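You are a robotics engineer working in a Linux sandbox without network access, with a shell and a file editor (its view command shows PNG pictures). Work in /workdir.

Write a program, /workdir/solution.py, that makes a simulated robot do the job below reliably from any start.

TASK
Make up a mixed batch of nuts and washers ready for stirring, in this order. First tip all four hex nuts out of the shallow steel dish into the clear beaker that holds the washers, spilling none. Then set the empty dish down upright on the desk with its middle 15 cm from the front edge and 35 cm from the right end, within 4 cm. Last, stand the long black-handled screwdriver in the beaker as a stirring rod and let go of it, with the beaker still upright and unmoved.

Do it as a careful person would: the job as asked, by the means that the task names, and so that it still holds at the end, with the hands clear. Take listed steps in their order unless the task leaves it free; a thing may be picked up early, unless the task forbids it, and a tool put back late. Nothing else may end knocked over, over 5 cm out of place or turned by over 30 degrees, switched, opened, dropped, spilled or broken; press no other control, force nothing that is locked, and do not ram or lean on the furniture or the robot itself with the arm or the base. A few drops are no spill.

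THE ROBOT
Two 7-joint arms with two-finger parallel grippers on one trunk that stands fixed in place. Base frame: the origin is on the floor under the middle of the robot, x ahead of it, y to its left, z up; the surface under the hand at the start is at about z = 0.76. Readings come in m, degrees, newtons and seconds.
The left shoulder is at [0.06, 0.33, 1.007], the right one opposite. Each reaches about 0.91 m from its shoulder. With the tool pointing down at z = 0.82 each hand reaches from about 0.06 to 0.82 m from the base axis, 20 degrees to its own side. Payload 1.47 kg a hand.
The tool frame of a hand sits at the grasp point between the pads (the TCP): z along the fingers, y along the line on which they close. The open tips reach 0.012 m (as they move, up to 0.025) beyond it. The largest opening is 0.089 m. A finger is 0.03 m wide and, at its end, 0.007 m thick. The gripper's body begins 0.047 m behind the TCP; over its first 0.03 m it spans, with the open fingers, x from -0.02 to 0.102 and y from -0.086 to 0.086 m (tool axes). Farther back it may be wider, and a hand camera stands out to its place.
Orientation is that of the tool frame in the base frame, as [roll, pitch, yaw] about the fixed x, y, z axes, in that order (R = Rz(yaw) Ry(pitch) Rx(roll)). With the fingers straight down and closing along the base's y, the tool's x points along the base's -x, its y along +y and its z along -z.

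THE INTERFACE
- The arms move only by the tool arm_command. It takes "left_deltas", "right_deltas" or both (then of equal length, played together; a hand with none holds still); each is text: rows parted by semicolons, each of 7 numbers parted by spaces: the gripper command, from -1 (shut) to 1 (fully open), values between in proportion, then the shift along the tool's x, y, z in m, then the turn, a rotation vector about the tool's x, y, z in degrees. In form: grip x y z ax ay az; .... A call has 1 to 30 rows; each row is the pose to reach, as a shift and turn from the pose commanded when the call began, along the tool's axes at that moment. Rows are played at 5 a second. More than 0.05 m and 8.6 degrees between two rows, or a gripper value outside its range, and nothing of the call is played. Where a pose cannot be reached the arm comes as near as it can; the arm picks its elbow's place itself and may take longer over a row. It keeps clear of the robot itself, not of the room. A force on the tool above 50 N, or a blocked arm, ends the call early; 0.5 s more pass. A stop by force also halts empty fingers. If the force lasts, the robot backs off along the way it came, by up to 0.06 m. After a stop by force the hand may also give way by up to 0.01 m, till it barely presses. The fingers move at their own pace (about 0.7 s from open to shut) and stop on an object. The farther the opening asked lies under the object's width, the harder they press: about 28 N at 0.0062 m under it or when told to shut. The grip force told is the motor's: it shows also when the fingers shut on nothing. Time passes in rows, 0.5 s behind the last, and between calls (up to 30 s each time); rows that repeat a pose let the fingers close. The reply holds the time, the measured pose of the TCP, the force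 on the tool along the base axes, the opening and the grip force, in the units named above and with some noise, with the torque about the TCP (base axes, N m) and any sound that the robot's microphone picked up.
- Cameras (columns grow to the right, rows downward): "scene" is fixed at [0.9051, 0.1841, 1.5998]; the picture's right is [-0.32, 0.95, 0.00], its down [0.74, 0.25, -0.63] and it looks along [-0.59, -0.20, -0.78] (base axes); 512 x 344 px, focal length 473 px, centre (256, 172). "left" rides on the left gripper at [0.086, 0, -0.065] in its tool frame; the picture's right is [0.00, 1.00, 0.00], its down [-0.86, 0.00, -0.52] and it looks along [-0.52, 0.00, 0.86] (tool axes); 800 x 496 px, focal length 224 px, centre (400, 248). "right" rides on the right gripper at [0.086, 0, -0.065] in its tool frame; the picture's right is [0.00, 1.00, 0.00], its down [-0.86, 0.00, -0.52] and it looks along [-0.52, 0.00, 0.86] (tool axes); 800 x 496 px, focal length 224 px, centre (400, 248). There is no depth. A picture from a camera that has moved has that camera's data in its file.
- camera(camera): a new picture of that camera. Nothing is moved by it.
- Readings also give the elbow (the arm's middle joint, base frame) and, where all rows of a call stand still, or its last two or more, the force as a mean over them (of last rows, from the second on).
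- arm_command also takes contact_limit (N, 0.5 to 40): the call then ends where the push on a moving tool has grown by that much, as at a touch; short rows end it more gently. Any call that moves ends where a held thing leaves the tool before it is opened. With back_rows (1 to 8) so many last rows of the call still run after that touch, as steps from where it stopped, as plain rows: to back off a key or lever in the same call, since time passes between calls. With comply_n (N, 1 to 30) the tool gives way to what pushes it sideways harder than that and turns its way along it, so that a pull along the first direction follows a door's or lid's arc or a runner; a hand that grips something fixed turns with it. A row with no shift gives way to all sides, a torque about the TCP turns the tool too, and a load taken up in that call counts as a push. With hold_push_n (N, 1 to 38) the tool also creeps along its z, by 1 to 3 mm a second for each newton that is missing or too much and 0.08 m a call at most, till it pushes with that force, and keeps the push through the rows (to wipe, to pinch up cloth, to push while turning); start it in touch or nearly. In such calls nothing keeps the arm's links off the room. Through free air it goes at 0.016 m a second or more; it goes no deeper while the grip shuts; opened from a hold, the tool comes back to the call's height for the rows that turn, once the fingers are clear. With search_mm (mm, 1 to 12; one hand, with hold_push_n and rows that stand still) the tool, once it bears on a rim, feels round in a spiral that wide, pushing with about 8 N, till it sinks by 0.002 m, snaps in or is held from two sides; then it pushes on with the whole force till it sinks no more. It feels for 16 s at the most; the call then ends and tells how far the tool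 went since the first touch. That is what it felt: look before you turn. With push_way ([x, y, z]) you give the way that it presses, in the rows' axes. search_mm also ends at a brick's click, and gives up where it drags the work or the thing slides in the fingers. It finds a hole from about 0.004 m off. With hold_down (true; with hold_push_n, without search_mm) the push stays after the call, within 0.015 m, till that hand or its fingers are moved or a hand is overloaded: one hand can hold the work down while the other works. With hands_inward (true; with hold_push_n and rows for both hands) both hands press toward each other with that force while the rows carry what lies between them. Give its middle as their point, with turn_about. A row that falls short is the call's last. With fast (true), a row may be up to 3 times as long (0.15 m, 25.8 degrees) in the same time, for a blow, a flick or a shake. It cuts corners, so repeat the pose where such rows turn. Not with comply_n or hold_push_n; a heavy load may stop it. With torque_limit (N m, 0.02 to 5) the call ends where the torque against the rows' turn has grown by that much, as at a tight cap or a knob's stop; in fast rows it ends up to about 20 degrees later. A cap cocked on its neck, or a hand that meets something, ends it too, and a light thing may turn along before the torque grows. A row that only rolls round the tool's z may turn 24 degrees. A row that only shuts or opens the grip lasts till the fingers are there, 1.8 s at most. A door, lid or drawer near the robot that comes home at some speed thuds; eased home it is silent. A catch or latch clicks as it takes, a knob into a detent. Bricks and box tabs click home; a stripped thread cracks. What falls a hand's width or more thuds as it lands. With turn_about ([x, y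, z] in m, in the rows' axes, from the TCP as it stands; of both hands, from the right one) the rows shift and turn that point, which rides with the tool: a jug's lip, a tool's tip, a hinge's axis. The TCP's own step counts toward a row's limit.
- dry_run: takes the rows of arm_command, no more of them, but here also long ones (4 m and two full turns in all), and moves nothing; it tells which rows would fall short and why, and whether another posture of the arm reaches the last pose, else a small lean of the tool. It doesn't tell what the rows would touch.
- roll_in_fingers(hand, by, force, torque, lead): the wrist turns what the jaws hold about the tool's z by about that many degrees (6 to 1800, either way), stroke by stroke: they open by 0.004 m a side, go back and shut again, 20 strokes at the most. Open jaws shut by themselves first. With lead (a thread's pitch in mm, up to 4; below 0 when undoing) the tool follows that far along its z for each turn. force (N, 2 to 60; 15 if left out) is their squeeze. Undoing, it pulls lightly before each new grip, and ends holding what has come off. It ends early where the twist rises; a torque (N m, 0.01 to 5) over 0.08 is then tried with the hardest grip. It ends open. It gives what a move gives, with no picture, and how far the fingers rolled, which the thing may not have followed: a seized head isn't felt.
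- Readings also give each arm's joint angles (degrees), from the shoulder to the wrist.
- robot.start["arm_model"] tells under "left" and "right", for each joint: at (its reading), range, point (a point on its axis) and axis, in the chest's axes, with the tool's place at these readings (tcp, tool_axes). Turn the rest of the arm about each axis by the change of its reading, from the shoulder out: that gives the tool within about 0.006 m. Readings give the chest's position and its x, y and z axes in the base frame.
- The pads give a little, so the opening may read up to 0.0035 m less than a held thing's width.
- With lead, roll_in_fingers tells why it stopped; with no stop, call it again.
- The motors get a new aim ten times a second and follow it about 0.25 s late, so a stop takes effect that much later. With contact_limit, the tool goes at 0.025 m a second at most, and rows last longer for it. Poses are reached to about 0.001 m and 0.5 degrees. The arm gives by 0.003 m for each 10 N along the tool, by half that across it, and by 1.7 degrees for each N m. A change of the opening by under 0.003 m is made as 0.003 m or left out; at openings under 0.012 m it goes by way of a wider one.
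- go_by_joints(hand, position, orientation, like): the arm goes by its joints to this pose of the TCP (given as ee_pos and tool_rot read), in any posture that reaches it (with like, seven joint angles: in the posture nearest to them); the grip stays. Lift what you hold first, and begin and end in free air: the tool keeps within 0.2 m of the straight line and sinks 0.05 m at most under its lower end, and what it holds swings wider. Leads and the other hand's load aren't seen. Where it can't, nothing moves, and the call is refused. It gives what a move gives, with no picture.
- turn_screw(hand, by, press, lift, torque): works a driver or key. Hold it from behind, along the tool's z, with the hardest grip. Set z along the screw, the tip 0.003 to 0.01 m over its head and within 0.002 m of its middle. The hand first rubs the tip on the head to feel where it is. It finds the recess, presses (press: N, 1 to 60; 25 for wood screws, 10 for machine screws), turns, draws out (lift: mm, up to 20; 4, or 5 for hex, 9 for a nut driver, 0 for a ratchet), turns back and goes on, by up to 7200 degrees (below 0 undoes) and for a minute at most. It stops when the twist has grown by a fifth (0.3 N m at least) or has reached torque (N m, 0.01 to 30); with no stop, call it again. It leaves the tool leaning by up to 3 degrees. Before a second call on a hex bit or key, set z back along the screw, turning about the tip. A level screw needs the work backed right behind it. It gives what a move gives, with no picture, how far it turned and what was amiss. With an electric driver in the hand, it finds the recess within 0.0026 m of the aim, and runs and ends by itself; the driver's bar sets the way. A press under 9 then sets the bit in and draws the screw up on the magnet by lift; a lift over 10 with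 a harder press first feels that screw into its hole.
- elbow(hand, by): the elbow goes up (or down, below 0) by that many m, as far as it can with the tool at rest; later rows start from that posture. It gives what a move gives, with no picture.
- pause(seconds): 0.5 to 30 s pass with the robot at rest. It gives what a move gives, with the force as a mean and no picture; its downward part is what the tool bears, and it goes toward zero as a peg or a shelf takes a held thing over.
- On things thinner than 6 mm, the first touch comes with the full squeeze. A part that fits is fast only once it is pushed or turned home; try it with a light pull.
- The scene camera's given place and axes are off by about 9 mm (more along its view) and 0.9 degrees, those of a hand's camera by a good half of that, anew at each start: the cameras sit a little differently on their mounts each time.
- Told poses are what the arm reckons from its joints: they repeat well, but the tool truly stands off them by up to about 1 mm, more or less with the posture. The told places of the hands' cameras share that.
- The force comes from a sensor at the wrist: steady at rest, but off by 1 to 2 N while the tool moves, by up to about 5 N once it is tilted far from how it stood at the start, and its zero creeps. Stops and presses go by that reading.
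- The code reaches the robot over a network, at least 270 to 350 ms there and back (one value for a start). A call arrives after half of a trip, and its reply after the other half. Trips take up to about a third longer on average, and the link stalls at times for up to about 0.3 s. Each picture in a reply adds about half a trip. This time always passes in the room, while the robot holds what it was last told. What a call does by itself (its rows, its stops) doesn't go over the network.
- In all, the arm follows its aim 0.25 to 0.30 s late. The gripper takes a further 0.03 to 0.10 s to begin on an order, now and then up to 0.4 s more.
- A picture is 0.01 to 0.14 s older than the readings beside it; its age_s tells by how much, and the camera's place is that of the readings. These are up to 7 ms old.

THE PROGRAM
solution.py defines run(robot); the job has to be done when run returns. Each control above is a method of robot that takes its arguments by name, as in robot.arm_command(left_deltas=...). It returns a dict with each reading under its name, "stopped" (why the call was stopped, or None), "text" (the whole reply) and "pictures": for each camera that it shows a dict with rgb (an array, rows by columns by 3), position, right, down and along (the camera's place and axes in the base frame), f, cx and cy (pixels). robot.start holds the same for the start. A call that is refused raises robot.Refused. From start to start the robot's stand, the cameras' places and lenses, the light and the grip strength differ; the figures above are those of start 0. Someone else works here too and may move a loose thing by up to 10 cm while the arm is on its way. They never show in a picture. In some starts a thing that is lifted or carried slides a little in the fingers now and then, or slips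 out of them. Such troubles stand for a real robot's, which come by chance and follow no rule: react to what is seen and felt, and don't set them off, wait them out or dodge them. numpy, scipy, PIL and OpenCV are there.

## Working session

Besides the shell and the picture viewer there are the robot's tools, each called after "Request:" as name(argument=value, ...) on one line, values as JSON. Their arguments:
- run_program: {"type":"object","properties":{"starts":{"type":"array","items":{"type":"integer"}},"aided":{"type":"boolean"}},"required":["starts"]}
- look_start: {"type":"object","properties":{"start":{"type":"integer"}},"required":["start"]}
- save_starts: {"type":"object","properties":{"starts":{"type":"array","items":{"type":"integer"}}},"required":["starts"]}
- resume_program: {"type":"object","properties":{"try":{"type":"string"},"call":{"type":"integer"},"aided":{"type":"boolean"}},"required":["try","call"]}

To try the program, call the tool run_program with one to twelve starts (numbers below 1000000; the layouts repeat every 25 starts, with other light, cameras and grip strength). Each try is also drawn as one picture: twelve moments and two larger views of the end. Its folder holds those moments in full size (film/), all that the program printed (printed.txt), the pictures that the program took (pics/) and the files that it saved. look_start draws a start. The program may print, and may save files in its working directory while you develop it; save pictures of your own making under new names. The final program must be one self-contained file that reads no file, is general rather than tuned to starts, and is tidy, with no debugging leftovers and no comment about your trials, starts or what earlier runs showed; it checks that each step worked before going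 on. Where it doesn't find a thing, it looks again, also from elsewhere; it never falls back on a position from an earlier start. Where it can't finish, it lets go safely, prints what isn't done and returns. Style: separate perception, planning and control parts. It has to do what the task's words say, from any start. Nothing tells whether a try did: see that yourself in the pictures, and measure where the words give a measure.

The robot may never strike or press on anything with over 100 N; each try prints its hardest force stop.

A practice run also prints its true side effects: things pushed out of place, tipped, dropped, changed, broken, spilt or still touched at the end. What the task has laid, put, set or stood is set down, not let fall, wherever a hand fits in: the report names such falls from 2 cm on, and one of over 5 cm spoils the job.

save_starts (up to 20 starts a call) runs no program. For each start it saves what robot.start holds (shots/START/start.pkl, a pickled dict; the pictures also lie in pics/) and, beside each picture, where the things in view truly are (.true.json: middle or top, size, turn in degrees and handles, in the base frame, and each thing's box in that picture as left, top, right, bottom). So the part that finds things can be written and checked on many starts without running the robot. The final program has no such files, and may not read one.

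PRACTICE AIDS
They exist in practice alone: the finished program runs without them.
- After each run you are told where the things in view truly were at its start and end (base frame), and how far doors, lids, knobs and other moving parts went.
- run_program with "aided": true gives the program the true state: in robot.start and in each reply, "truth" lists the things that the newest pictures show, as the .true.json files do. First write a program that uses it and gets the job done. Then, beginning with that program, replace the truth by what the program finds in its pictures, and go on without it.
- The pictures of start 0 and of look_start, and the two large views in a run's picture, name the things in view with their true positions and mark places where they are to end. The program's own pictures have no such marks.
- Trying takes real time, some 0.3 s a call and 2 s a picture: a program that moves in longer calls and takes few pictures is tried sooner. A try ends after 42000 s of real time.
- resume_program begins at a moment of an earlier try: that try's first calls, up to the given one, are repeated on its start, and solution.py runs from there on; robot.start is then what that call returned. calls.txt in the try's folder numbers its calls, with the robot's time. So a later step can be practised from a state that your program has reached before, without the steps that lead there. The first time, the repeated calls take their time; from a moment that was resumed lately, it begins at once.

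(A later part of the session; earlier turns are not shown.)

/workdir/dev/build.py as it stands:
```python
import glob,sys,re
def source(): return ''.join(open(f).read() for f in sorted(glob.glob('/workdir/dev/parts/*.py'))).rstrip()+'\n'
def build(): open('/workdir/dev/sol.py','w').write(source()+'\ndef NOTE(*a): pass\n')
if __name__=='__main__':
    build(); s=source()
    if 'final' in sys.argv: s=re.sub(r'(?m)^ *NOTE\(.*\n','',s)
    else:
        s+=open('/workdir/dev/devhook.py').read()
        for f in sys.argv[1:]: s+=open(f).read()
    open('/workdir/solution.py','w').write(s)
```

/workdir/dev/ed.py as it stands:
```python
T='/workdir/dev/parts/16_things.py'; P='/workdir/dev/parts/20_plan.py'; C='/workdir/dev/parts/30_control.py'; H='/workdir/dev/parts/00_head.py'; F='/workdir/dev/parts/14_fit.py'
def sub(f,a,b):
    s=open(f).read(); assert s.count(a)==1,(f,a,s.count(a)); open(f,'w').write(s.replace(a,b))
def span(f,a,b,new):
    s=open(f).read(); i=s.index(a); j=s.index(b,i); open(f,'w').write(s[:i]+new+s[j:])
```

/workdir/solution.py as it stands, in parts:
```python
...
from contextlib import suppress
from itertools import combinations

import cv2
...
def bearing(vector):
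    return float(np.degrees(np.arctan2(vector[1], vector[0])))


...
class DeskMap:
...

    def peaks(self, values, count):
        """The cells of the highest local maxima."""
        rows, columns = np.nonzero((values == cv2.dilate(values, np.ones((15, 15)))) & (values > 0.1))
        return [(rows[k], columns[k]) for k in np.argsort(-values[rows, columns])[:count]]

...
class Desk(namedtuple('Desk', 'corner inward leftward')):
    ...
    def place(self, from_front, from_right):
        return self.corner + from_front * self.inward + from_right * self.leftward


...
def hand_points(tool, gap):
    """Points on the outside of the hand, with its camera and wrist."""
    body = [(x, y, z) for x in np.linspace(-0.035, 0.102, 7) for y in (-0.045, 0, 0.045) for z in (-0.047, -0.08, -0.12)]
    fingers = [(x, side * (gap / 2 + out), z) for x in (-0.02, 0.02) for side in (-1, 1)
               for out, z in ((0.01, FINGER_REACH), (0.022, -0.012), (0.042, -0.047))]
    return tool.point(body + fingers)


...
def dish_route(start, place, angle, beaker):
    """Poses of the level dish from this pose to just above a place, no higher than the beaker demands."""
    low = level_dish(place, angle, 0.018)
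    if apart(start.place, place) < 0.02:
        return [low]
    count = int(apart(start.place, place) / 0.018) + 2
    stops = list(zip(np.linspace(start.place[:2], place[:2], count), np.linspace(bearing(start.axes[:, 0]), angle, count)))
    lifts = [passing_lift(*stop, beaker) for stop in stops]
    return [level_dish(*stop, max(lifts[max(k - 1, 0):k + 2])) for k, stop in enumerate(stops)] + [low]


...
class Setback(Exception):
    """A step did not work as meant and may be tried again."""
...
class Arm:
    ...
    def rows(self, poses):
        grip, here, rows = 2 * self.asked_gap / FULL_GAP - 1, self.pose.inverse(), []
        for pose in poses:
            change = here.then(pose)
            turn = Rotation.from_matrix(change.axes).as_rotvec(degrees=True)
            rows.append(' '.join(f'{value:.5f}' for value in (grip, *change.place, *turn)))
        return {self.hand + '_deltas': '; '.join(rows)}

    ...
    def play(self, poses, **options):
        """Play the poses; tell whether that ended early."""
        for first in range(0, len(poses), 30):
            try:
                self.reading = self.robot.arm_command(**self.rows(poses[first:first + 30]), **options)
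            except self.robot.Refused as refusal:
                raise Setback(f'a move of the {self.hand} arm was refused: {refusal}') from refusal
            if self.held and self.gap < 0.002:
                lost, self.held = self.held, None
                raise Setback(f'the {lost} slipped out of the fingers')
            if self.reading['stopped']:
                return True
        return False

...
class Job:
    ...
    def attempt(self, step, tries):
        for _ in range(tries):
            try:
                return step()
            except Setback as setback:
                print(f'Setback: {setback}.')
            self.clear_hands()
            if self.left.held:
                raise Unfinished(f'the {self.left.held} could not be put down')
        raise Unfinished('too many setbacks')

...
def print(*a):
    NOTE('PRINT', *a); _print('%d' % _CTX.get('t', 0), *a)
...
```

Request:
run_program(starts=[50,51,52,53,54], aided=true)

```text
start 50: the program ran to its end; ended at 348 s after 175 calls; force stops 0; side effects: beaker was pushed out of place; picture: runs/019_start50/film.png
truly, at the start (base frame, m): fuse dish middle [0.54, -0.13, 0.77], turned -90.0 degrees; lab beaker middle [0.52, 0.032, 0.807], turned -90.0 degrees; nut middle [0.527, -0.117, 0.768], turned -90.0 degrees; nut middle [0.527, -0.143, 0.768], turned -90.0 degrees; nut middle [0.553, -0.117, 0.768], turned -90.0 degrees; nut middle [0.553, -0.143, 0.768], turned -90.0 degrees; desk front top [0.45, 0.25, 0.76], turned -90.0 degrees; flat screwdriver middle [0.472, 0.17, 0.769], turned -71.0 degrees
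truly, at the end (base frame, m): fuse dish middle [0.465, -0.204, 0.77], turned -102.0 degrees; lab beaker middle [0.465, -0.011, 0.807], turned -90.0 degrees; nut middle [0.455, 0.002, 0.77], turned 40.0 degrees; nut middle [0.449, -0.026, 0.771], turned -134.0 degrees; nut middle [0.47, 0.008, 0.773], turned 77.0 degrees; nut middle [0.487, -0.003, 0.772], turned -70.0 degrees; desk front top [0.45, 0.25, 0.76], turned -90.0 degrees; flat screwdriver middle [0.484, -0.012, 0.852], turned -65.0 degrees; tester switch middle [0.692, 0.319, 0.814], turned to -10.0 degrees (shut -10.0, open 10.0); fuse holder cap middle [0.692, 0.278, 0.821], turned -90.0 degrees; test probe middle [0.614, 0.512, 0.768], turned 108.0 degrees; test probe middle [0.639, 0.503, 0.768], turned 104.0 degrees; fuel gauge tester middle [0.72, 0.33, 0.795], turned -90.0 degrees
truly, parts that move: soldering iron power key slides from 0 (shut) to 1 (open) mm: -0 at the start, -0 to -0 on the way, -0 at the end; tester switch turns from -10 (shut) to 10 (open) degrees: -10 at the start, -10 to -10 on the way, -10 at the end; monitor power key slides from 0 (shut) to 1 (open) mm: -0 at the start, -0 to -0 on the way, -0 at the end; fuel gauge needle turns from 0 (shut) to 100 (open) degrees: -0 at the start, -0 to -0 on the way, -0 at the end
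26 shift beaker [-0.055 -0.043]
110 inject short
116 Setback: there are still nuts in the dish.
250 inject layback
250 Setback: forced.

start 51: the program ran to its end; ended at 363 s after 185 calls; force stops 0; side effects: beaker was pushed out of place; picture: runs/019_start51/film.png
truly, at the start (base frame, m): fuse dish middle [0.59, -0.18, 0.77], turned -90.0 degrees; lab beaker middle [0.57, -0.018, 0.807], turned -90.0 degrees; nut middle [0.577, -0.167, 0.768], turned -90.0 degrees; nut middle [0.577, -0.193, 0.768], turned -90.0 degrees; nut middle [0.603, -0.167, 0.768], turned -90.0 degrees; nut middle [0.603, -0.193, 0.768], turned -90.0 degrees; desk front top [0.5, 0.2, 0.76], turned -90.0 degrees; flat screwdriver middle [0.522, 0.12, 0.769], turned -71.0 degrees
truly, at the end (base frame, m): fuse dish middle [0.518, -0.253, 0.77], turned -96.0 degrees; lab beaker middle [0.493, -0.031, 0.807], turned -90.0 degrees; nut middle [0.468, -0.036, 0.772], turned -91.0 degrees; nut middle [0.505, -0.021, 0.77], turned -13.0 degrees; nut middle [0.484, -0.024, 0.771], turned -3.0 degrees; nut middle [0.504, -0.051, 0.77], turned -88.0 degrees; desk front top [0.5, 0.2, 0.76], turned -90.0 degrees; flat screwdriver middle [0.515, -0.033, 0.855], turned -87.0 degrees; test probe middle [0.664, 0.462, 0.768], turned 108.0 degrees; tester switch middle [0.742, 0.269, 0.814], turned to -10.0 degrees (shut -10.0, open 10.0); test probe middle [0.69, 0.453, 0.768], turned 104.0 degrees; fuse holder cap middle [0.742, 0.228, 0.821], turned -90.0 degrees
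truly, parts that move: soldering iron power key slides from 0 (shut) to 1 (open) mm: -0 at the start, -0 to -0 on the way, -0 at the end; tester switch turns from -10 (shut) to 10 (open) degrees: -10 at the start, -10 to -10 on the way, -10 at the end; monitor power key slides from 0 (shut) to 1 (open) mm: -0 at the start, -0 to -0 on the way, -0 at the end; fuel gauge needle turns from 0 (shut) to 100 (open) degrees: -0 at the start, -0 to -0 on the way, -0 at the end
26 shift beaker [-0.076 -0.014]
94 inject loose
98 Setback: the dish has slid in the fingers.
148 Setback: the dish has slid in the fingers.
271 inject dropdriver
277 Setback: dropped.

start 52: the program ran to its end; ended at 368 s after 173 calls; force stops 0; side effects: beaker was pushed out of place; picture: runs/019_start52/film.png
truly, at the start (base frame, m): fuse dish middle [0.59, -0.08, 0.77], turned -90.0 degrees; lab beaker middle [0.57, 0.082, 0.807], turned -90.0 degrees; nut middle [0.577, -0.067, 0.768], turned -90.0 degrees; nut middle [0.577, -0.093, 0.768], turned -90.0 degrees; nut middle [0.603, -0.067, 0.768], turned -90.0 degrees; nut middle [0.603, -0.093, 0.768], turned -90.0 degrees; desk front top [0.5, 0.3, 0.76], turned -90.0 degrees; flat screwdriver middle [0.522, 0.22, 0.769], turned -71.0 degrees
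truly, at the end (base frame, m): fuse dish middle [0.518, -0.151, 0.77], turned -101.0 degrees; lab beaker middle [0.482, 0.087, 0.807], turned -90.0 degrees; nut middle [0.48, 0.104, 0.774], turned 139.0 degrees; nut middle [0.463, 0.095, 0.771], turned 62.0 degrees; nut middle [0.47, 0.107, 0.782], turned 14.0 degrees; nut middle [0.494, 0.103, 0.768], turned -112.0 degrees; desk front top [0.5, 0.3, 0.76], turned -90.0 degrees; flat screwdriver middle [0.499, 0.09, 0.85], turned -62.0 degrees; fuse holder cap middle [0.742, 0.328, 0.821], turned -90.0 degrees; washer middle [0.472, 0.098, 0.765], turned -89.0 degrees; tester switch middle [0.742, 0.369, 0.814], turned to -10.0 degrees (shut -10.0, open 10.0); washer middle [0.499, 0.079, 0.765], turned -82.0 degrees; washer middle [0.473, 0.072, 0.765], turned -90.0 degrees
truly, parts that move: tester switch turns from -10 (shut) to 10 (open) degrees: -10 at the start, -10 to -10 on the way, -10 at the end; soldering iron power key slides from 0 (shut) to 1 (open) mm: -0 at the start, -0 to -0 on the way, -0 at the end
27 shift beaker [-0.088  0.005]
114 inject short
121 Setback: there are still nuts in the dish.
267 inject layback
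267 Setback: forced.

start 53: the program ran to its end; ended at 334 s after 163 calls; force stops 0; side effects: beaker was pushed out of place; picture: runs/019_start53/film.png
truly, at the start (base frame, m): fuse dish middle [0.59, -0.13, 0.77], turned -90.0 degrees; lab beaker middle [0.57, 0.032, 0.807], turned -90.0 degrees; nut middle [0.577, -0.117, 0.768], turned -90.0 degrees; nut middle [0.577, -0.143, 0.768], turned -90.0 degrees; nut middle [0.603, -0.117, 0.768], turned -90.0 degrees; nut middle [0.603, -0.143, 0.768], turned -90.0 degrees; desk front top [0.5, 0.25, 0.76], turned -90.0 degrees; flat screwdriver middle [0.522, 0.17, 0.769], turned -71.0 degrees
truly, at the end (base frame, m): fuse dish middle [0.519, -0.201, 0.77], turned -90.0 degrees; lab beaker middle [0.497, 0.032, 0.807], turned -90.0 degrees; nut middle [0.476, 0.024, 0.769], turned 165.0 degrees; nut middle [0.497, 0.018, 0.771], turned 11.0 degrees; nut middle [0.497, 0.05, 0.775], turned 0.0 degrees; nut middle [0.512, 0.03, 0.771], turned 69.0 degrees; desk front top [0.5, 0.25, 0.76], turned -90.0 degrees; flat screwdriver middle [0.516, 0.032, 0.852], turned -64.0 degrees; tester switch middle [0.742, 0.319, 0.814], turned to -10.0 degrees (shut -10.0, open 10.0); fuse holder cap middle [0.742, 0.278, 0.821], turned -90.0 degrees; test probe middle [0.664, 0.512, 0.768], turned 108.0 degrees
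truly, parts that move: tester switch turns from -10 (shut) to 10 (open) degrees: -10 at the start, -10 to -10 on the way, -10 at the end; soldering iron power key slides from 0 (shut) to 1 (open) mm: -0 at the start, -0 to -0 on the way, -0 at the end; fuel gauge needle turns from 0 (shut) to 100 (open) degrees: -0 at the start, -0 to -0 on the way, -0 at the end
27 shift beaker [-0.072  0.002]
94 inject loose
98 Setback: the dish has slid in the fingers.
236 inject layback
236 Setback: forced.

start 54: the program ran to its end; ended at 356 s after 173 calls; force stops 0; side effects: beaker was pushed out of place; picture: runs/019_start54/film.png
truly, at the start (base frame, m): fuse dish middle [0.54, -0.13, 0.77], turned -90.0 degrees; lab beaker middle [0.52, 0.032, 0.807], turned -90.0 degrees; nut middle [0.527, -0.117, 0.768], turned -90.0 degrees; nut middle [0.527, -0.143, 0.768], turned -90.0 degrees; nut middle [0.553, -0.117, 0.768], turned -90.0 degrees; nut middle [0.553, -0.143, 0.768], turned -90.0 degrees; desk front top [0.45, 0.25, 0.76], turned -90.0 degrees; flat screwdriver middle [0.472, 0.17, 0.769], turned -71.0 degrees
truly, at the end (base frame, m): fuse dish middle [0.47, -0.201, 0.77], turned -100.0 degrees; lab beaker middle [0.463, -0.031, 0.807], turned -89.0 degrees; nut middle [0.483, -0.023, 0.773], turned -146.0 degrees; nut middle [0.467, -0.022, 0.769], turned 138.0 degrees; nut middle [0.46, -0.008, 0.772], turned 4.0 degrees; nut middle [0.477, -0.05, 0.771], turned 166.0 degrees; desk front top [0.45, 0.25, 0.76], turned -90.0 degrees; flat screwdriver middle [0.482, -0.033, 0.85], turned -76.0 degrees; tester switch middle [0.692, 0.319, 0.814], turned to -10.0 degrees (shut -10.0, open 10.0); fuse holder cap middle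 [0.692, 0.278, 0.821], turned -90.0 degrees; test probe middle [0.614, 0.512, 0.768], turned 108.0 degrees; test probe middle [0.64, 0.503, 0.768], turned 104.0 degrees; fuel gauge tester middle [0.721, 0.33, 0.795], turned -90.0 degrees
truly, parts that move: soldering iron power key slides from 0 (shut) to 1 (open) mm: -0 at the start, -0 to -0 on the way, -0 at the end; tester switch turns from -10 (shut) to 10 (open) degrees: -10 at the start, -10 to -10 on the way, -10 at the end; fuel gauge needle turns from 0 (shut) to 100 (open) degrees: -0 at the start, -0 to -0 on the way, -0 at the end
27 shift beaker [-0.057 -0.063]
111 inject short
118 Setback: there are still nuts in the dish.
256 inject layback
256 Setback: forced.
```

```bash
cd /workdir/dev && cat > /tmp/e.py <<'E'
import sys; sys.path.insert(0,'/workdir/dev')
from ed import *
sub(C,'''            try:
                self.reading = self.robot.arm_command(**self.rows(poses[first:first + 30]), **options)
            except self.robot.Refused as refusal:
                raise Setback(f'a move of the {self.hand} arm was refused: {refusal}') from refusal
''','''            self.reading = self.robot.arm_command(**self.rows(poses[first:first + 30]), **options)
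''')
s=open(C).read(); assert s.count("except Setback as setback:")==2
open(C,'w').write(s.replace("except Setback as setback:","except (Setback, self.robot.Refused) as setback:"))
sub(P,'''    body = [(x, y, z) for x in np.linspace(-0.035, 0.102, 7) for y in (-0.045, 0, 0.045) for z in (-0.047, -0.08, -0.12)]
''','''    body = list(product(np.linspace(-0.035, 0.102, 7), (-0.045, 0, 0.045), (-0.047, -0.08, -0.12)))
''')
sub(H,"from itertools import combinations\n","from itertools import combinations, product\n")
sub(P,'''    stops = list(zip(np.linspace(start.place[:2], place[:2], count), np.linspace(bearing(start.axes[:, 0]), angle, count)))
''','''    stops = list(zip(np.linspace(start.place[:2], place[:2], count),
                     np.linspace(bearing(start.axes[:, 0]), angle, count)))
''')
E
python3 /tmp/e.py && python3 build.py final && cd .. && awk 'length>120{print FILENAME": "FNR": "length}' solution.py; grep -n -E 'NOTE|open\(|pickle|truth|print\(' solution.py; wc -l solution.py; python3 - <<'E'
import ast,re,collections
src=open('/workdir/solution.py').read(); t=ast.parse(src)
words=collections.Counter(re.findall(r'[A-Za-z_]\w*',src))
for n in ast.walk(t):
    if isinstance(n,(ast.FunctionDef,ast.ClassDef)) and words[n.name]<2: print('unused def',n.name)
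    if isinstance(n,ast.alias) and words[(n.asname or n.name)]<2: print('unused import',n.name)
    if isinstance(n,ast.FunctionDef):
        st={x.id for x in ast.walk(n) if isinstance(x,ast.Name) and isinstance(x.ctx,ast.Store)}|{a.arg for a in n.args.args}
        ld={x.id for x in ast.walk(n) if isinstance(x,ast.Name) and isinstance(x.ctx,ast.Load)}
        if st-ld-{'_'}: print('unused local',n.name,st-ld-{'_'})
for n in t.body:
    if isinstance(n,ast.Assign):
        for x in ast.walk(n.targets[0]):
            if isinstance(x,ast.Name) and words[x.id]<2: print('unused const',x.id)
at=collections.defaultdict(set)
for x in ast.walk(t):
    if isinstance(x,ast.Attribute): at[x.attr].add(type(x.ctx).__name__)
print([a for a,c in at.items() if c=={'Store'}])
import importlib.util as u; s=u.spec_from_file_location('s','/workdir/solution.py'); s.loader.exec_module(u.module_from_spec(s)); print('imports ok')
E
grep -n '#' solution.py | cut -c1-110; md5sum solution.py
```

```text
965:                print(f'Setback: {setback}.')
983:                    print(f'Setback: {setback}.')
1296:        print(f'Giving up: {reason}. Not done: {"; ".join(job.not_done)}.')
1299:        print(f'Not as asked: {fault}.')
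1299 solution.py
unused local peaks {'self'}
[]
imports ok
16:# The task's measures.
21:# The things.
30:# The hands.
85:# ======================================================================================================
86:# Perception
87:# ======================================================================================================
165:# ---- The cameras' mounts, from the wood grain that several views share ------------------------------
248:# ---- Matching shapes to views -----------------------------------------------------------------------
348:# ---- The desk ---------------------------------------------------------------------------------------
390:# ---- The dish ---------------------------------------------------------------------------------------
461:# ---- The beaker -------------------------------------------------------------------------------------
497:# ---- The screwdriver --------------------------------------------------------------------------------
585:# ======================================================================================================
586:# Planning
587:# ======================================================================================================
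667:# ---- The dish: its frame lies in the middle of its rim, x away from the fingers and z up -------------
750:# ---- The screwdriver: its frame lies in its tip, x toward the butt -----------------------------------
821:# ======================================================================================================
822:# Control
823:# ======================================================================================================
985:    # ---- Looking ------------------------------------------------------------------------------------
1047:    # ---- The dish -----------------------------------------------------------------------------------
1179:    # ---- The screwdriver ----------------------------------------------------------------------------
731a26e31fb0c2f934a72acabcd225c0  solution.py
```

```bash
cd /workdir/dev && python3 - <<'E'
from ed import *
sub(F,"    def peaks(self, values, count):","    @staticmethod\n    def peaks(values, count):")
E
python3 build.py final && md5sum ../solution.py && cp ../solution.py ../dev/final_v1.py
```

```text
2357705f3c28414dd4483a6c62860ce5  ../solution.py
```

Request:
run_program(starts=[1000,1001,1002,1003,1004,1005,1006,1007,1008,1009,1010,1011])

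```text
start 1000: the program ran to its end; ended at 176 s after 87 calls; force stops 0; side effects: none; picture: runs/020_start1000/film.png
truly, at the start (base frame, m): fuse dish middle [0.54, -0.13, 0.77], turned -90.0 degrees; lab beaker middle [0.52, 0.032, 0.807], turned -90.0 degrees; nut middle [0.527, -0.117, 0.768], turned -90.0 degrees; nut middle [0.527, -0.143, 0.768], turned -90.0 degrees; nut middle [0.553, -0.117, 0.768], turned -90.0 degrees; nut middle [0.553, -0.143, 0.768], turned -90.0 degrees; desk front top [0.45, 0.25, 0.76], turned -90.0 degrees; flat screwdriver middle [0.472, 0.17, 0.769], turned -71.0 degrees
truly, at the end (base frame, m): fuse dish middle [0.469, -0.202, 0.77], turned -101.0 degrees; lab beaker middle [0.519, 0.032, 0.807], turned -91.0 degrees; nut middle [0.518, 0.03, 0.77], turned 102.0 degrees; nut middle [0.53, 0.013, 0.771], turned -119.0 degrees; nut middle [0.512, 0.045, 0.775], turned 41.0 degrees; nut middle [0.532, 0.047, 0.768], turned -141.0 degrees; desk front top [0.45, 0.25, 0.76], turned -90.0 degrees; flat screwdriver middle [0.538, 0.03, 0.851], turned -63.0 degrees; tester switch middle [0.692, 0.319, 0.814], turned to -10.0 degrees (shut -10.0, open 10.0); fuse holder cap middle [0.692, 0.278, 0.821], turned -90.0 degrees; test probe middle [0.614, 0.512, 0.768], turned 108.0 degrees; test probe middle [0.64, 0.503, 0.768], turned 104.0 degrees; fuel gauge tester middle [0.721, 0.33, 0.795], turned -90.0 degrees
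truly, parts that move: soldering iron power key slides from 0 (shut) to 1 (open) mm: -0 at the start, -0 to -0 on the way, -0 at the end; tester switch turns from -10 (shut) to 10 (open) degrees: -10 at the start, -10 to -10 on the way, -10 at the end; fuel gauge needle turns from 0 (shut) to 100 (open) degrees: -0 at the start, -0 to -0 on the way, -0 at the end

start 1001: the program ran to its end; ended at 178 s after 87 calls; force stops 0; side effects: none; picture: runs/020_start1001/film.png
truly, at the start (base frame, m): fuse dish middle [0.59, -0.18, 0.77], turned -90.0 degrees; lab beaker middle [0.57, -0.018, 0.807], turned -90.0 degrees; nut middle [0.577, -0.167, 0.768], turned -90.0 degrees; nut middle [0.577, -0.193, 0.768], turned -90.0 degrees; nut middle [0.603, -0.167, 0.768], turned -90.0 degrees; nut middle [0.603, -0.193, 0.768], turned -90.0 degrees; desk front top [0.5, 0.2, 0.76], turned -90.0 degrees; flat screwdriver middle [0.522, 0.12, 0.769], turned -71.0 degrees
truly, at the end (base frame, m): fuse dish middle [0.517, -0.254, 0.77], turned -100.0 degrees; lab beaker middle [0.569, -0.018, 0.807], turned -90.0 degrees; nut middle [0.551, -0.011, 0.771], turned -148.0 degrees; nut middle [0.576, -0.002, 0.769], turned 46.0 degrees; nut middle [0.59, -0.014, 0.774], turned 41.0 degrees; nut middle [0.582, -0.032, 0.773], turned 180.0 degrees; desk front top [0.5, 0.2, 0.76], turned -90.0 degrees; flat screwdriver middle [0.587, -0.019, 0.85], turned -63.0 degrees; test probe middle [0.664, 0.462, 0.768], turned 108.0 degrees; tester switch middle [0.742, 0.269, 0.814], turned to -10.0 degrees (shut -10.0, open 10.0); test probe middle [0.69, 0.453, 0.768], turned 104.0 degrees; fuse holder cap middle [0.742, 0.228, 0.821], turned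 -90.0 degrees
truly, parts that move: tester switch turns from -10 (shut) to 10 (open) degrees: -10 at the start, -10 to -10 on the way, -10 at the end; soldering iron power key slides from 0 (shut) to 1 (open) mm: -0 at the start, -0 to -0 on the way, -0 at the end; monitor power key slides from 0 (shut) to 1 (open) mm: -0 at the start, -0 to -0 on the way, -0 at the end; fuel gauge needle turns from 0 (shut) to 100 (open) degrees: -0 at the start, -0 to -0 on the way, -0 at the end

start 1002: the program ran to its end; ended at 173 s after 87 calls; force stops 0; side effects: none; picture: runs/020_start1002/film.png
truly, at the start (base frame, m): fuse dish middle [0.59, -0.08, 0.77], turned -90.0 degrees; lab beaker middle [0.57, 0.082, 0.807], turned -90.0 degrees; nut middle [0.577, -0.067, 0.768], turned -90.0 degrees; nut middle [0.577, -0.093, 0.768], turned -90.0 degrees; nut middle [0.603, -0.067, 0.768], turned -90.0 degrees; nut middle [0.603, -0.093, 0.768], turned -90.0 degrees; desk front top [0.5, 0.3, 0.76], turned -90.0 degrees; flat screwdriver middle [0.522, 0.22, 0.769], turned -71.0 degrees
truly, at the end (base frame, m): fuse dish middle [0.519, -0.149, 0.77], turned -102.0 degrees; lab beaker middle [0.57, 0.082, 0.807], turned -90.0 degrees; nut middle [0.578, 0.076, 0.771], turned -172.0 degrees; nut middle [0.573, 0.094, 0.768], turned 134.0 degrees; nut middle [0.574, 0.1, 0.78], turned -6.0 degrees; nut middle [0.589, 0.091, 0.773], turned -83.0 degrees; desk front top [0.5, 0.3, 0.76], turned -90.0 degrees; flat screwdriver middle [0.587, 0.088, 0.85], turned -59.0 degrees; fuse holder cap middle [0.742, 0.328, 0.821], turned -90.0 degrees; tester switch middle [0.742, 0.369, 0.814], turned to -10.0 degrees (shut -10.0, open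 10.0)
truly, parts that move: tester switch turns from -10 (shut) to 10 (open) degrees: -10 at the start, -10 to -10 on the way, -10 at the end; soldering iron power key slides from 0 (shut) to 1 (open) mm: -0 at the start, -0 to -0 on the way, -0 at the end; fuel gauge needle turns from 0 (shut) to 100 (open) degrees: -0 at the start, -0 to -0 on the way, -0 at the end

start 1003: the program ran to its end; ended at 311 s after 175 calls; force stops 0; side effects: none; picture: runs/020_start1003/film.png
truly, at the start (base frame, m): fuse dish middle [0.59, -0.13, 0.77], turned -90.0 degrees; lab beaker middle [0.57, 0.032, 0.807], turned -90.0 degrees; nut middle [0.577, -0.117, 0.768], turned -90.0 degrees; nut middle [0.577, -0.143, 0.768], turned -90.0 degrees; nut middle [0.603, -0.117, 0.768], turned -90.0 degrees; nut middle [0.603, -0.143, 0.768], turned -90.0 degrees; desk front top [0.5, 0.25, 0.76], turned -90.0 degrees; flat screwdriver middle [0.522, 0.17, 0.769], turned -71.0 degrees
truly, at the end (base frame, m): fuse dish middle [0.516, -0.206, 0.77], turned -90.0 degrees; lab beaker middle [0.57, 0.032, 0.807], turned -90.0 degrees; nut middle [0.552, 0.02, 0.771], turned -174.0 degrees; nut middle [0.568, 0.008, 0.771], turned 165.0 degrees; nut middle [0.569, 0.049, 0.77], turned 59.0 degrees; nut middle [0.588, 0.039, 0.768], turned -118.0 degrees; desk front top [0.5, 0.25, 0.76], turned -90.0 degrees; flat screwdriver middle [0.592, 0.035, 0.858], turned -61.0 degrees; tester switch middle [0.742, 0.319, 0.814], turned to -10.0 degrees (shut -10.0, open 10.0); fuse holder cap middle [0.742, 0.278, 0.821], turned -90.0 degrees; test probe middle [0.664, 0.512, 0.768], turned 108.0 degrees
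truly, parts that move: tester switch turns from -10 (shut) to 10 (open) degrees: -10 at the start, -10 to -10 on the way, -10 at the end; soldering iron power key slides from 0 (shut) to 1 (open) mm: -0 at the start, -0 to -0 on the way, -0 at the end; fuel gauge needle turns from 0 (shut) to 100 (open) degrees: -0 at the start, -0 to -0 on the way, -0 at the end
Setback: the dish has slid in the fingers.
Setback: the dish slipped out of the fingers.
Setback: the dish slipped out of the fingers.
Setback: the dish slipped out of the fingers.

start 1004: the program ran to its end; ended at 280 s after 154 calls; force stops 0; side effects: none; picture: runs/020_start1004/film.png
truly, at the start (base frame, m): fuse dish middle [0.54, -0.13, 0.77], turned -90.0 degrees; lab beaker middle [0.52, 0.032, 0.807], turned -90.0 degrees; nut middle [0.527, -0.117, 0.768], turned -90.0 degrees; nut middle [0.527, -0.143, 0.768], turned -90.0 degrees; nut middle [0.553, -0.117, 0.768], turned -90.0 degrees; nut middle [0.553, -0.143, 0.768], turned -90.0 degrees; desk front top [0.45, 0.25, 0.76], turned -90.0 degrees; flat screwdriver middle [0.472, 0.17, 0.769], turned -71.0 degrees
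truly, at the end (base frame, m): fuse dish middle [0.468, -0.206, 0.77], turned -100.0 degrees; lab beaker middle [0.52, 0.032, 0.807], turned -90.0 degrees; nut middle [0.538, 0.043, 0.773], turned -62.0 degrees; nut middle [0.527, 0.015, 0.775], turned 172.0 degrees; nut middle [0.512, 0.053, 0.772], turned 31.0 degrees; nut middle [0.525, 0.032, 0.77], turned 81.0 degrees; desk front top [0.45, 0.25, 0.76], turned -90.0 degrees; flat screwdriver middle [0.538, 0.036, 0.852], turned -63.0 degrees; tester switch middle [0.692, 0.319, 0.814], turned to -10.0 degrees (shut -10.0, open 10.0); fuse holder cap middle [0.692, 0.278, 0.821], turned -90.0 degrees; test probe middle [0.614, 0.512, 0.768], turned 108.0 degrees; test probe middle [0.639, 0.503, 0.768], turned 104.0 degrees; fuel gauge tester middle [0.72, 0.33, 0.795], turned -90.0 degrees
truly, parts that move: soldering iron power key slides from 0 (shut) to 1 (open) mm: -0 at the start, -0 to -0 on the way, -0 at the end; tester switch turns from -10 (shut) to 10 (open) degrees: -10 at the start, -10 to -10 on the way, -10 at the end; fuel gauge needle turns from 0 (shut) to 100 (open) degrees: -0 at the start, -0 to -0 on the way, -0 at the end
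Setback: the dish has slid in the fingers.
Setback: the dish slipped out of the fingers.
Setback: the left arm was stopped: stopped in row 1 (left hand): the held thing left the tool; the commanded pose is now the measured one.
Setback: the dish slipped out of the fingers.

start 1005: the program ran to its end; ended at 173 s after 87 calls; force stops 0; side effects: none; picture: runs/020_start1005/film.png
truly, at the start (base frame, m): fuse dish middle [0.59, -0.18, 0.77], turned -90.0 degrees; lab beaker middle [0.57, -0.018, 0.807], turned -90.0 degrees; nut middle [0.577, -0.167, 0.768], turned -90.0 degrees; nut middle [0.577, -0.193, 0.768], turned -90.0 degrees; nut middle [0.603, -0.167, 0.768], turned -90.0 degrees; nut middle [0.603, -0.193, 0.768], turned -90.0 degrees; desk front top [0.5, 0.2, 0.76], turned -90.0 degrees; flat screwdriver middle [0.522, 0.12, 0.769], turned -71.0 degrees
truly, at the end (base frame, m): fuse dish middle [0.519, -0.249, 0.77], turned -101.0 degrees; lab beaker middle [0.57, -0.018, 0.807], turned -90.0 degrees; nut middle [0.567, 0.0, 0.772], turned -77.0 degrees; nut middle [0.58, -0.042, 0.772], turned 23.0 degrees; nut middle [0.587, -0.026, 0.771], turned 173.0 degrees; nut middle [0.556, -0.018, 0.771], turned -36.0 degrees; desk front top [0.5, 0.2, 0.76], turned -90.0 degrees; flat screwdriver middle [0.588, -0.019, 0.851], turned -65.0 degrees; test probe middle [0.664, 0.462, 0.768], turned 108.0 degrees; tester switch middle [0.742, 0.269, 0.814], turned to -10.0 degrees (shut -10.0, open 10.0); test probe middle [0.69, 0.453, 0.768], turned 104.0 degrees; fuse holder cap middle [0.742, 0.228, 0.821], turned -90.0 degrees
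truly, parts that move: tester switch turns from -10 (shut) to 10 (open) degrees: -10 at the start, -10 to -10 on the way, -10 at the end; soldering iron power key slides from 0 (shut) to 1 (open) mm: -0 at the start, -0 to -0 on the way, -0 at the end; keyboard tray slides from 0 (shut) to 280 (open) mm: 0 at the start, 0 to 0 on the way, 0 at the end; monitor power key slides from 0 (shut) to 1 (open) mm: -0 at the start, -0 to -0 on the way, -0 at the end; fuel gauge needle turns from 0 (shut) to 100 (open) degrees: -0 at the start, -0 to -0 on the way, -0 at the end

start 1006: the program ran to its end; ended at 171 s after 87 calls; force stops 0; side effects: none; picture: runs/020_start1006/film.png
truly, at the start (base frame, m): fuse dish middle [0.59, -0.08, 0.77], turned -90.0 degrees; lab beaker middle [0.57, 0.082, 0.807], turned -90.0 degrees; nut middle [0.577, -0.067, 0.768], turned -90.0 degrees; nut middle [0.577, -0.093, 0.768], turned -90.0 degrees; nut middle [0.603, -0.067, 0.768], turned -90.0 degrees; nut middle [0.603, -0.093, 0.768], turned -90.0 degrees; desk front top [0.5, 0.3, 0.76], turned -90.0 degrees; flat screwdriver middle [0.522, 0.22, 0.769], turned -71.0 degrees
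truly, at the end (base frame, m): fuse dish middle [0.517, -0.152, 0.77], turned -102.0 degrees; lab beaker middle [0.57, 0.082, 0.807], turned -90.0 degrees; nut middle [0.548, 0.078, 0.768], turned 164.0 degrees; nut middle [0.585, 0.07, 0.773], turned -131.0 degrees; nut middle [0.574, 0.102, 0.77], turned 47.0 degrees; nut middle [0.557, 0.064, 0.771], turned -82.0 degrees; desk front top [0.5, 0.3, 0.76], turned -90.0 degrees; flat screwdriver middle [0.587, 0.09, 0.852], turned -61.0 degrees; fuse holder cap middle [0.742, 0.328, 0.821], turned -90.0 degrees; tester switch middle [0.742, 0.369, 0.814], turned to -10.0 degrees (shut -10.0, open 10.0); washer middle [0.562, 0.094, 0.765], turned -91.0 degrees
truly, parts that move: tester switch turns from -10 (shut) to 10 (open) degrees: -10 at the start, -10 to -10 on the way, -10 at the end; soldering iron power key slides from 0 (shut) to 1 (open) mm: -0 at the start, -0 to -0 on the way, -0 at the end

start 1007: the program ran to its end; ended at 171 s after 86 calls; force stops 0; side effects: none; picture: runs/020_start1007/film.png
truly, at the start (base frame, m): fuse dish middle [0.59, -0.13, 0.77], turned -90.0 degrees; lab beaker middle [0.57, 0.032, 0.807], turned -90.0 degrees; nut middle [0.577, -0.117, 0.768], turned -90.0 degrees; nut middle [0.577, -0.143, 0.768], turned -90.0 degrees; nut middle [0.603, -0.117, 0.768], turned -90.0 degrees; nut middle [0.603, -0.143, 0.768], turned -90.0 degrees; desk front top [0.5, 0.25, 0.76], turned -90.0 degrees; flat screwdriver middle [0.522, 0.17, 0.769], turned -71.0 degrees
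truly, at the end (base frame, m): fuse dish middle [0.516, -0.204, 0.77], turned -91.0 degrees; lab beaker middle [0.57, 0.033, 0.807], turned -89.0 degrees; nut middle [0.564, 0.055, 0.775], turned 19.0 degrees; nut middle [0.549, 0.028, 0.768], turned -30.0 degrees; nut middle [0.59, 0.039, 0.768], turned 101.0 degrees; nut middle [0.571, 0.024, 0.771], turned -145.0 degrees; desk front top [0.5, 0.25, 0.76], turned -90.0 degrees; flat screwdriver middle [0.588, 0.038, 0.852], turned -60.0 degrees; tester switch middle [0.742, 0.319, 0.814], turned to -10.0 degrees (shut -10.0, open 10.0); fuse holder cap middle [0.742, 0.278, 0.821], turned -90.0 degrees; test probe middle [0.664, 0.512, 0.768], turned 108.0 degrees
truly, parts that move: tester switch turns from -10 (shut) to 10 (open) degrees: -10 at the start, -10 to -10 on the way, -10 at the end; soldering iron power key slides from 0 (shut) to 1 (open) mm: -0 at the start, -0 to -0 on the way, -0 at the end; monitor power key slides from 0 (shut) to 1 (open) mm: -0 at the start, -0 to -0 on the way, -0 at the end; fuel gauge needle turns from 0 (shut) to 100 (open) degrees: -0 at the start, -0 to -0 on the way, -0 at the end

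start 1008: the program ran to its end; ended at 386 s after 212 calls; force stops 0; side effects: none; picture: runs/020_start1008/film.png
truly, at the start (base frame, m): fuse dish middle [0.54, -0.13, 0.77], turned -90.0 degrees; lab beaker middle [0.52, 0.032, 0.807], turned -90.0 degrees; nut middle [0.527, -0.117, 0.768], turned -90.0 degrees; nut middle [0.527, -0.143, 0.768], turned -90.0 degrees; nut middle [0.553, -0.117, 0.768], turned -90.0 degrees; nut middle [0.553, -0.143, 0.768], turned -90.0 degrees; desk front top [0.45, 0.25, 0.76], turned -90.0 degrees; flat screwdriver middle [0.472, 0.17, 0.769], turned -71.0 degrees
truly, at the end (base frame, m): fuse dish middle [0.47, -0.199, 0.77], turned -105.0 degrees; lab beaker middle [0.52, 0.032, 0.807], turned -90.0 degrees; nut middle [0.537, 0.032, 0.771], turned -51.0 degrees; nut middle [0.526, 0.054, 0.772], turned 178.0 degrees; nut middle [0.51, 0.049, 0.774], turned -134.0 degrees; nut middle [0.498, 0.031, 0.771], turned -93.0 degrees; desk front top [0.45, 0.25, 0.76], turned -90.0 degrees; flat screwdriver middle [0.539, 0.036, 0.853], turned -60.0 degrees; tester switch middle [0.692, 0.319, 0.814], turned to -10.0 degrees (shut -10.0, open 10.0); fuse holder cap middle [0.692, 0.278, 0.821], turned -90.0 degrees; test probe middle [0.614, 0.512, 0.768], turned 108.0 degrees; test probe middle [0.64, 0.503, 0.768], turned 104.0 degrees; fuel gauge tester middle [0.721, 0.33, 0.795], turned -90.0 degrees
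truly, parts that move: soldering iron power key slides from 0 (shut) to 1 (open) mm: -0 at the start, -0 to -0 on the way, -0 at the end; tester switch turns from -10 (shut) to 10 (open) degrees: -10 at the start, -10 to -10 on the way, -10 at the end; fuel gauge needle turns from 0 (shut) to 100 (open) degrees: -0 at the start, -0 to -0 on the way, -0 at the end; monitor power key slides from 0 (shut) to 1 (open) mm: -0 at the start, -0 to -0 on the way, -0 at the end
Setback: the dish has slid in the fingers.
Setback: the dish has slid in the fingers.
Setback: the dish has slid in the fingers.
Setback: the dish has slid in the fingers.

start 1009: the program ran to its end; ended at 170 s after 87 calls; force stops 0; side effects: none; picture: runs/020_start1009/film.png
truly, at the start (base frame, m): fuse dish middle [0.59, -0.18, 0.77], turned -90.0 degrees; lab beaker middle [0.57, -0.018, 0.807], turned -90.0 degrees; nut middle [0.577, -0.167, 0.768], turned -90.0 degrees; nut middle [0.577, -0.193, 0.768], turned -90.0 degrees; nut middle [0.603, -0.167, 0.768], turned -90.0 degrees; nut middle [0.603, -0.193, 0.768], turned -90.0 degrees; desk front top [0.5, 0.2, 0.76], turned -90.0 degrees; flat screwdriver middle [0.522, 0.12, 0.769], turned -71.0 degrees
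truly, at the end (base frame, m): fuse dish middle [0.521, -0.249, 0.77], turned -100.0 degrees; lab beaker middle [0.57, -0.018, 0.807], turned -90.0 degrees; nut middle [0.552, -0.008, 0.771], turned 41.0 degrees; nut middle [0.572, 0.001, 0.768], turned 73.0 degrees; nut middle [0.594, -0.012, 0.772], turned 112.0 degrees; nut middle [0.581, -0.043, 0.775], turned 27.0 degrees; desk front top [0.5, 0.2, 0.76], turned -90.0 degrees; flat screwdriver middle [0.589, -0.019, 0.851], turned -63.0 degrees; test probe middle [0.664, 0.462, 0.768], turned 108.0 degrees; tester switch middle [0.742, 0.269, 0.814], turned to -10.0 degrees (shut -10.0, open 10.0); test probe middle [0.69, 0.453, 0.768], turned 104.0 degrees; fuse holder cap middle [0.742, 0.228, 0.821], turned -90.0 degrees
truly, parts that move: tester switch turns from -10 (shut) to 10 (open) degrees: -10 at the start, -10 to -10 on the way, -10 at the end; soldering iron power key slides from 0 (shut) to 1 (open) mm: -0 at the start, -0 to -0 on the way, -0 at the end; monitor power key slides from 0 (shut) to 1 (open) mm: -0 at the start, -0 to -0 on the way, -0 at the end; fuel gauge needle turns from 0 (shut) to 100 (open) degrees: -0 at the start, -0 to -0 on the way, -0 at the end

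start 1010: the program ran to its end; ended at 168 s after 87 calls; force stops 0; side effects: none; picture: runs/020_start1010/film.png
truly, at the start (base frame, m): fuse dish middle [0.59, -0.08, 0.77], turned -90.0 degrees; lab beaker middle [0.57, 0.082, 0.807], turned -90.0 degrees; nut middle [0.577, -0.067, 0.768], turned -90.0 degrees; nut middle [0.577, -0.093, 0.768], turned -90.0 degrees; nut middle [0.603, -0.067, 0.768], turned -90.0 degrees; nut middle [0.603, -0.093, 0.768], turned -90.0 degrees; desk front top [0.5, 0.3, 0.76], turned -90.0 degrees; flat screwdriver middle [0.522, 0.22, 0.769], turned -71.0 degrees
truly, at the end (base frame, m): fuse dish middle [0.517, -0.154, 0.77], turned -101.0 degrees; lab beaker middle [0.57, 0.082, 0.807], turned -90.0 degrees; nut middle [0.571, 0.102, 0.774], turned -80.0 degrees; nut middle [0.549, 0.078, 0.773], turned 163.0 degrees; nut middle [0.587, 0.087, 0.78], turned 69.0 degrees; nut middle [0.587, 0.092, 0.768], turned -96.0 degrees; desk front top [0.5, 0.3, 0.76], turned -90.0 degrees; flat screwdriver middle [0.587, 0.09, 0.851], turned -63.0 degrees; fuse holder cap middle [0.742, 0.328, 0.821], turned -90.0 degrees; tester switch middle [0.742, 0.369, 0.814], turned to -10.0 degrees (shut -10.0, open 10.0)
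truly, parts that move: tester switch turns from -10 (shut) to 10 (open) degrees: -10 at the start, -10 to -10 on the way, -10 at the end; soldering iron power key slides from 0 (shut) to 1 (open) mm: -0 at the start, -0 to -0 on the way, -0 at the end

start 1011: the program ran to its end; ended at 177 s after 88 calls; force stops 0; side effects: none; picture: runs/020_start1011/film.png
truly, at the start (base frame, m): fuse dish middle [0.59, -0.13, 0.77], turned -90.0 degrees; lab beaker middle [0.57, 0.032, 0.807], turned -90.0 degrees; nut middle [0.577, -0.117, 0.768], turned -90.0 degrees; nut middle [0.577, -0.143, 0.768], turned -90.0 degrees; nut middle [0.603, -0.117, 0.768], turned -90.0 degrees; nut middle [0.603, -0.143, 0.768], turned -90.0 degrees; desk front top [0.5, 0.25, 0.76], turned -90.0 degrees; flat screwdriver middle [0.522, 0.17, 0.769], turned -71.0 degrees
truly, at the end (base frame, m): fuse dish middle [0.516, -0.205, 0.77], turned -90.0 degrees; lab beaker middle [0.57, 0.032, 0.807], turned -90.0 degrees; nut middle [0.557, 0.042, 0.773], turned -63.0 degrees; nut middle [0.557, 0.015, 0.771], turned -90.0 degrees; nut middle [0.573, 0.054, 0.772], turned -15.0 degrees; nut middle [0.591, 0.035, 0.772], turned -91.0 degrees; desk front top [0.5, 0.25, 0.76], turned -90.0 degrees; flat screwdriver middle [0.587, 0.036, 0.851], turned -62.0 degrees; tester switch middle [0.742, 0.319, 0.814], turned to -10.0 degrees (shut -10.0, open 10.0); fuse holder cap middle [0.742, 0.278, 0.821], turned -90.0 degrees; test probe middle [0.664, 0.512, 0.768], turned 108.0 degrees
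truly, parts that move: tester switch turns from -10 (shut) to 10 (open) degrees: -10 at the start, -10 to -10 on the way, -10 at the end; soldering iron power key slides from 0 (shut) to 1 (open) mm: -0 at the start, -0 to -0 on the way, -0 at the end; monitor power key slides from 0 (shut) to 1 (open) mm: -0 at the start, -0 to -0 on the way, -0 at the end; fuel gauge needle turns from 0 (shut) to 100 (open) degrees: -0 at the start, -0 to -0 on the way, -0 at the end
```

View /workdir/runs/020_start1004/film.png

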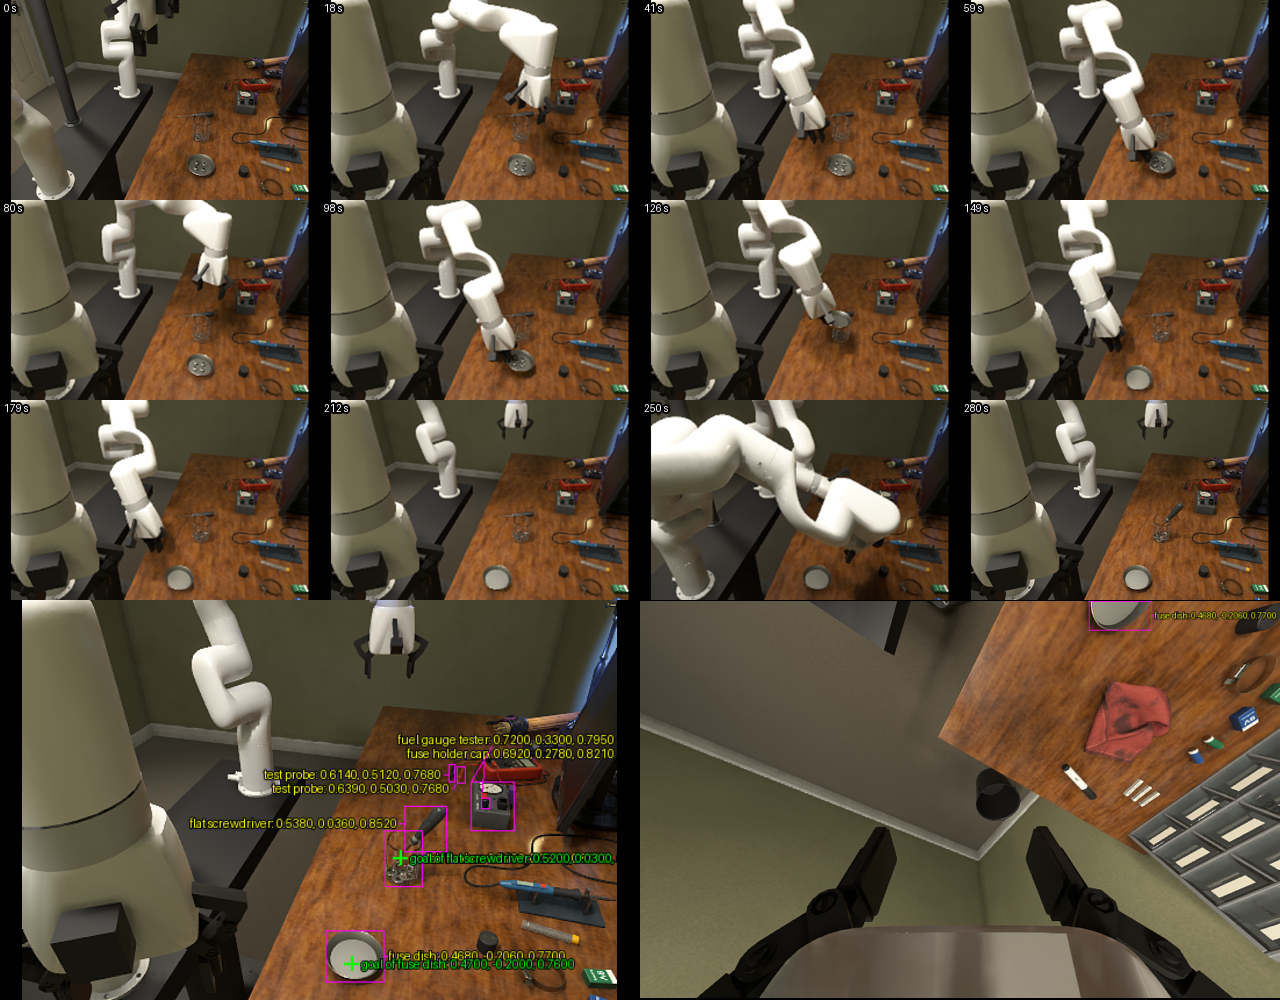

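```bash
cd /workdir/runs && md5sum ../solution.py; for s in 1003 1004 1008; do echo "== $s"; awk '{printf "%s:%s%s ", $1, int($2), substr($4,1,1)}' 020_start$s/calls.txt | cut -c150-1100; echo; done; ls 020_start1004/pics | grep png | tr '\n' ' '
```

```text
2357705f3c28414dd4483a6c62860ce5  ../solution.py
== 1003
4:42c 25:44a 26:46a 27:48a 28:50a 29:50c 30:52a 31:52c 32:55a 33:55c 34:56d 35:58a 36:59c 37:59d 38:63a 39:63c 40:69a 41:70a 42:72a 43:74a 44:78a 45:80g 46:81a 47:85a 48:85c 49:87a 50:87c 51:88d 52:91a 53:91c 54:93a 55:94c 56:96a 57:97a 58:99a 59:100a 60:101c 61:103a 62:104a 63:108a 64:110g 65:111a 66:115a 67:115c 68:117a 69:117c 70:118d 71:121a 72:121c 73:123a 74:124c 75:126a 76:127a 77:129a 78:130a 79:131c 80:133a 81:134a 82:139a 83:140g 84:141a 85:145a 86:145c 87:147a 88:148c 89:148d 90:151a 91:151c 92:153a 93:153c 94:156a 95:158a 96:160a 97:161a 98:161c 99:164a 100:165a 101:169a 102:170g 103:172a 104:175a 105:176c 106:178a 107:178c 108:179d 109:182a 110:182c 111:184a 112:184c 113:187a 114:188a 115:190a 116:191a 117:192c 118:194a 119:194c 120:197a 121:197c 122:198d 123:200a 124:201c 125:206a 126:207c 127:214a 128:217a 129:222a 130:222c 131:223d 132:227a 133:228c 134:233a 135:234a 136:237a 137:238a 138:239c 139:243a 140:245g 141:249a 1

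== 1004
4:43a 25:43c 26:46a 27:47a 28:49a 29:51a 30:51c 31:53a 32:53c 33:56a 34:56c 35:57d 36:59a 37:59c 38:64a 39:66a 40:67a 41:69a 42:73a 43:75g 44:76a 45:79a 46:80c 47:82a 48:82c 49:83d 50:86a 51:86c 52:88a 53:88c 54:91a 55:92a 56:94a 57:95a 58:96c 59:98a 60:98c 61:101a 62:101c 63:102d 64:104a 65:104c 66:110a 67:110c 68:118a 69:121a 70:125a 71:126c 72:126d 73:131a 74:132a 75:133a 76:138a 77:139g 78:141a 79:145a 80:145c 81:146d 82:149a 83:149c 84:151a 85:151c 86:154a 87:155a 88:157a 89:159a 90:159c 91:161a 92:163a 93:168a 94:169g 95:171a 96:175a 97:175c 98:176d 99:179a 100:179c 101:181a 102:182c 103:184a 104:185a 105:188a 106:189a 107:189c 108:192a 109:192c 110:193d 111:194a 112:194c 113:200a 114:201a 115:203a 116:205a 117:205c 118:210a 119:211g 120:216a 121:216c 122:219a 123:220c 124:224a 125:224c 126:226a 127:228a 128:228c 129:229c 130:233a 131:234a 132:236a 133:238a 134:239a 135:240c 136:240c 137:241d 138:246a 139:247c 140:250a 141:250c 142

== 1008
4:44a 25:44c 26:47a 27:48a 28:50a 29:52a 30:52c 31:54a 32:54c 33:57a 34:57c 35:58d 36:60a 37:61c 38:62d 39:65a 40:65c 41:71a 42:72a 43:74a 44:75a 45:80a 46:81g 47:83a 48:86a 49:86c 50:88a 51:89c 52:89d 53:92a 54:93c 55:94a 56:95c 57:98a 58:99a 59:101a 60:102a 61:103c 62:105a 63:105c 64:108a 65:108c 66:109d 67:111a 68:111c 69:117a 70:117c 71:121a 72:121d 73:125a 74:125c 75:131a 76:132a 77:134a 78:136a 79:140a 80:142g 81:143a 82:146a 83:147c 84:149a 85:149c 86:150d 87:153a 88:153c 89:155a 90:156c 91:158a 92:160a 93:162a 94:163a 95:164c 96:166a 97:166c 98:169a 99:169c 100:170d 101:173a 102:173c 103:174d 104:177a 105:177c 106:183a 107:185a 108:187a 109:189a 110:193a 111:195g 112:196a 113:200a 114:200c 115:202a 116:203c 117:203d 118:206a 119:207c 120:209a 121:209c 122:212a 123:213a 124:215a 125:216a 126:217c 127:219a 128:219c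 129:222a 130:222c 131:223d 132:225a 133:225c 134:231a 135:233a 136:234a 137:236a 138:241a 139:242g 140:244a 141:247a 1

000_left.png 000_right.png 000_scene.png 002_right.png 005_right.png 010_left.png 013_left.png 015_left.png 018_left.png 023_left.png 025_left.png 029_left.png 031_left.png 037_left.png 040_left.png 042_left.png 046_left.png 058_left.png 060_left.png 064_left.png 066_left.png 072_left.png 075_left.png 077_left.png 081_left.png 084_left.png 090_left.png 101_left.png 105_left.png 107_left.png 113_left.png 121_left.png 125_left.png 127_left.png 133_left.png 135_left.png 138_left.png 144_left.png 149_right.png 151_right.png 154_left.png 157_left.png 158_right.png 165_right.png 166_right.png 169_right.png 172_right.png 180_left.png 181_right.png 
```

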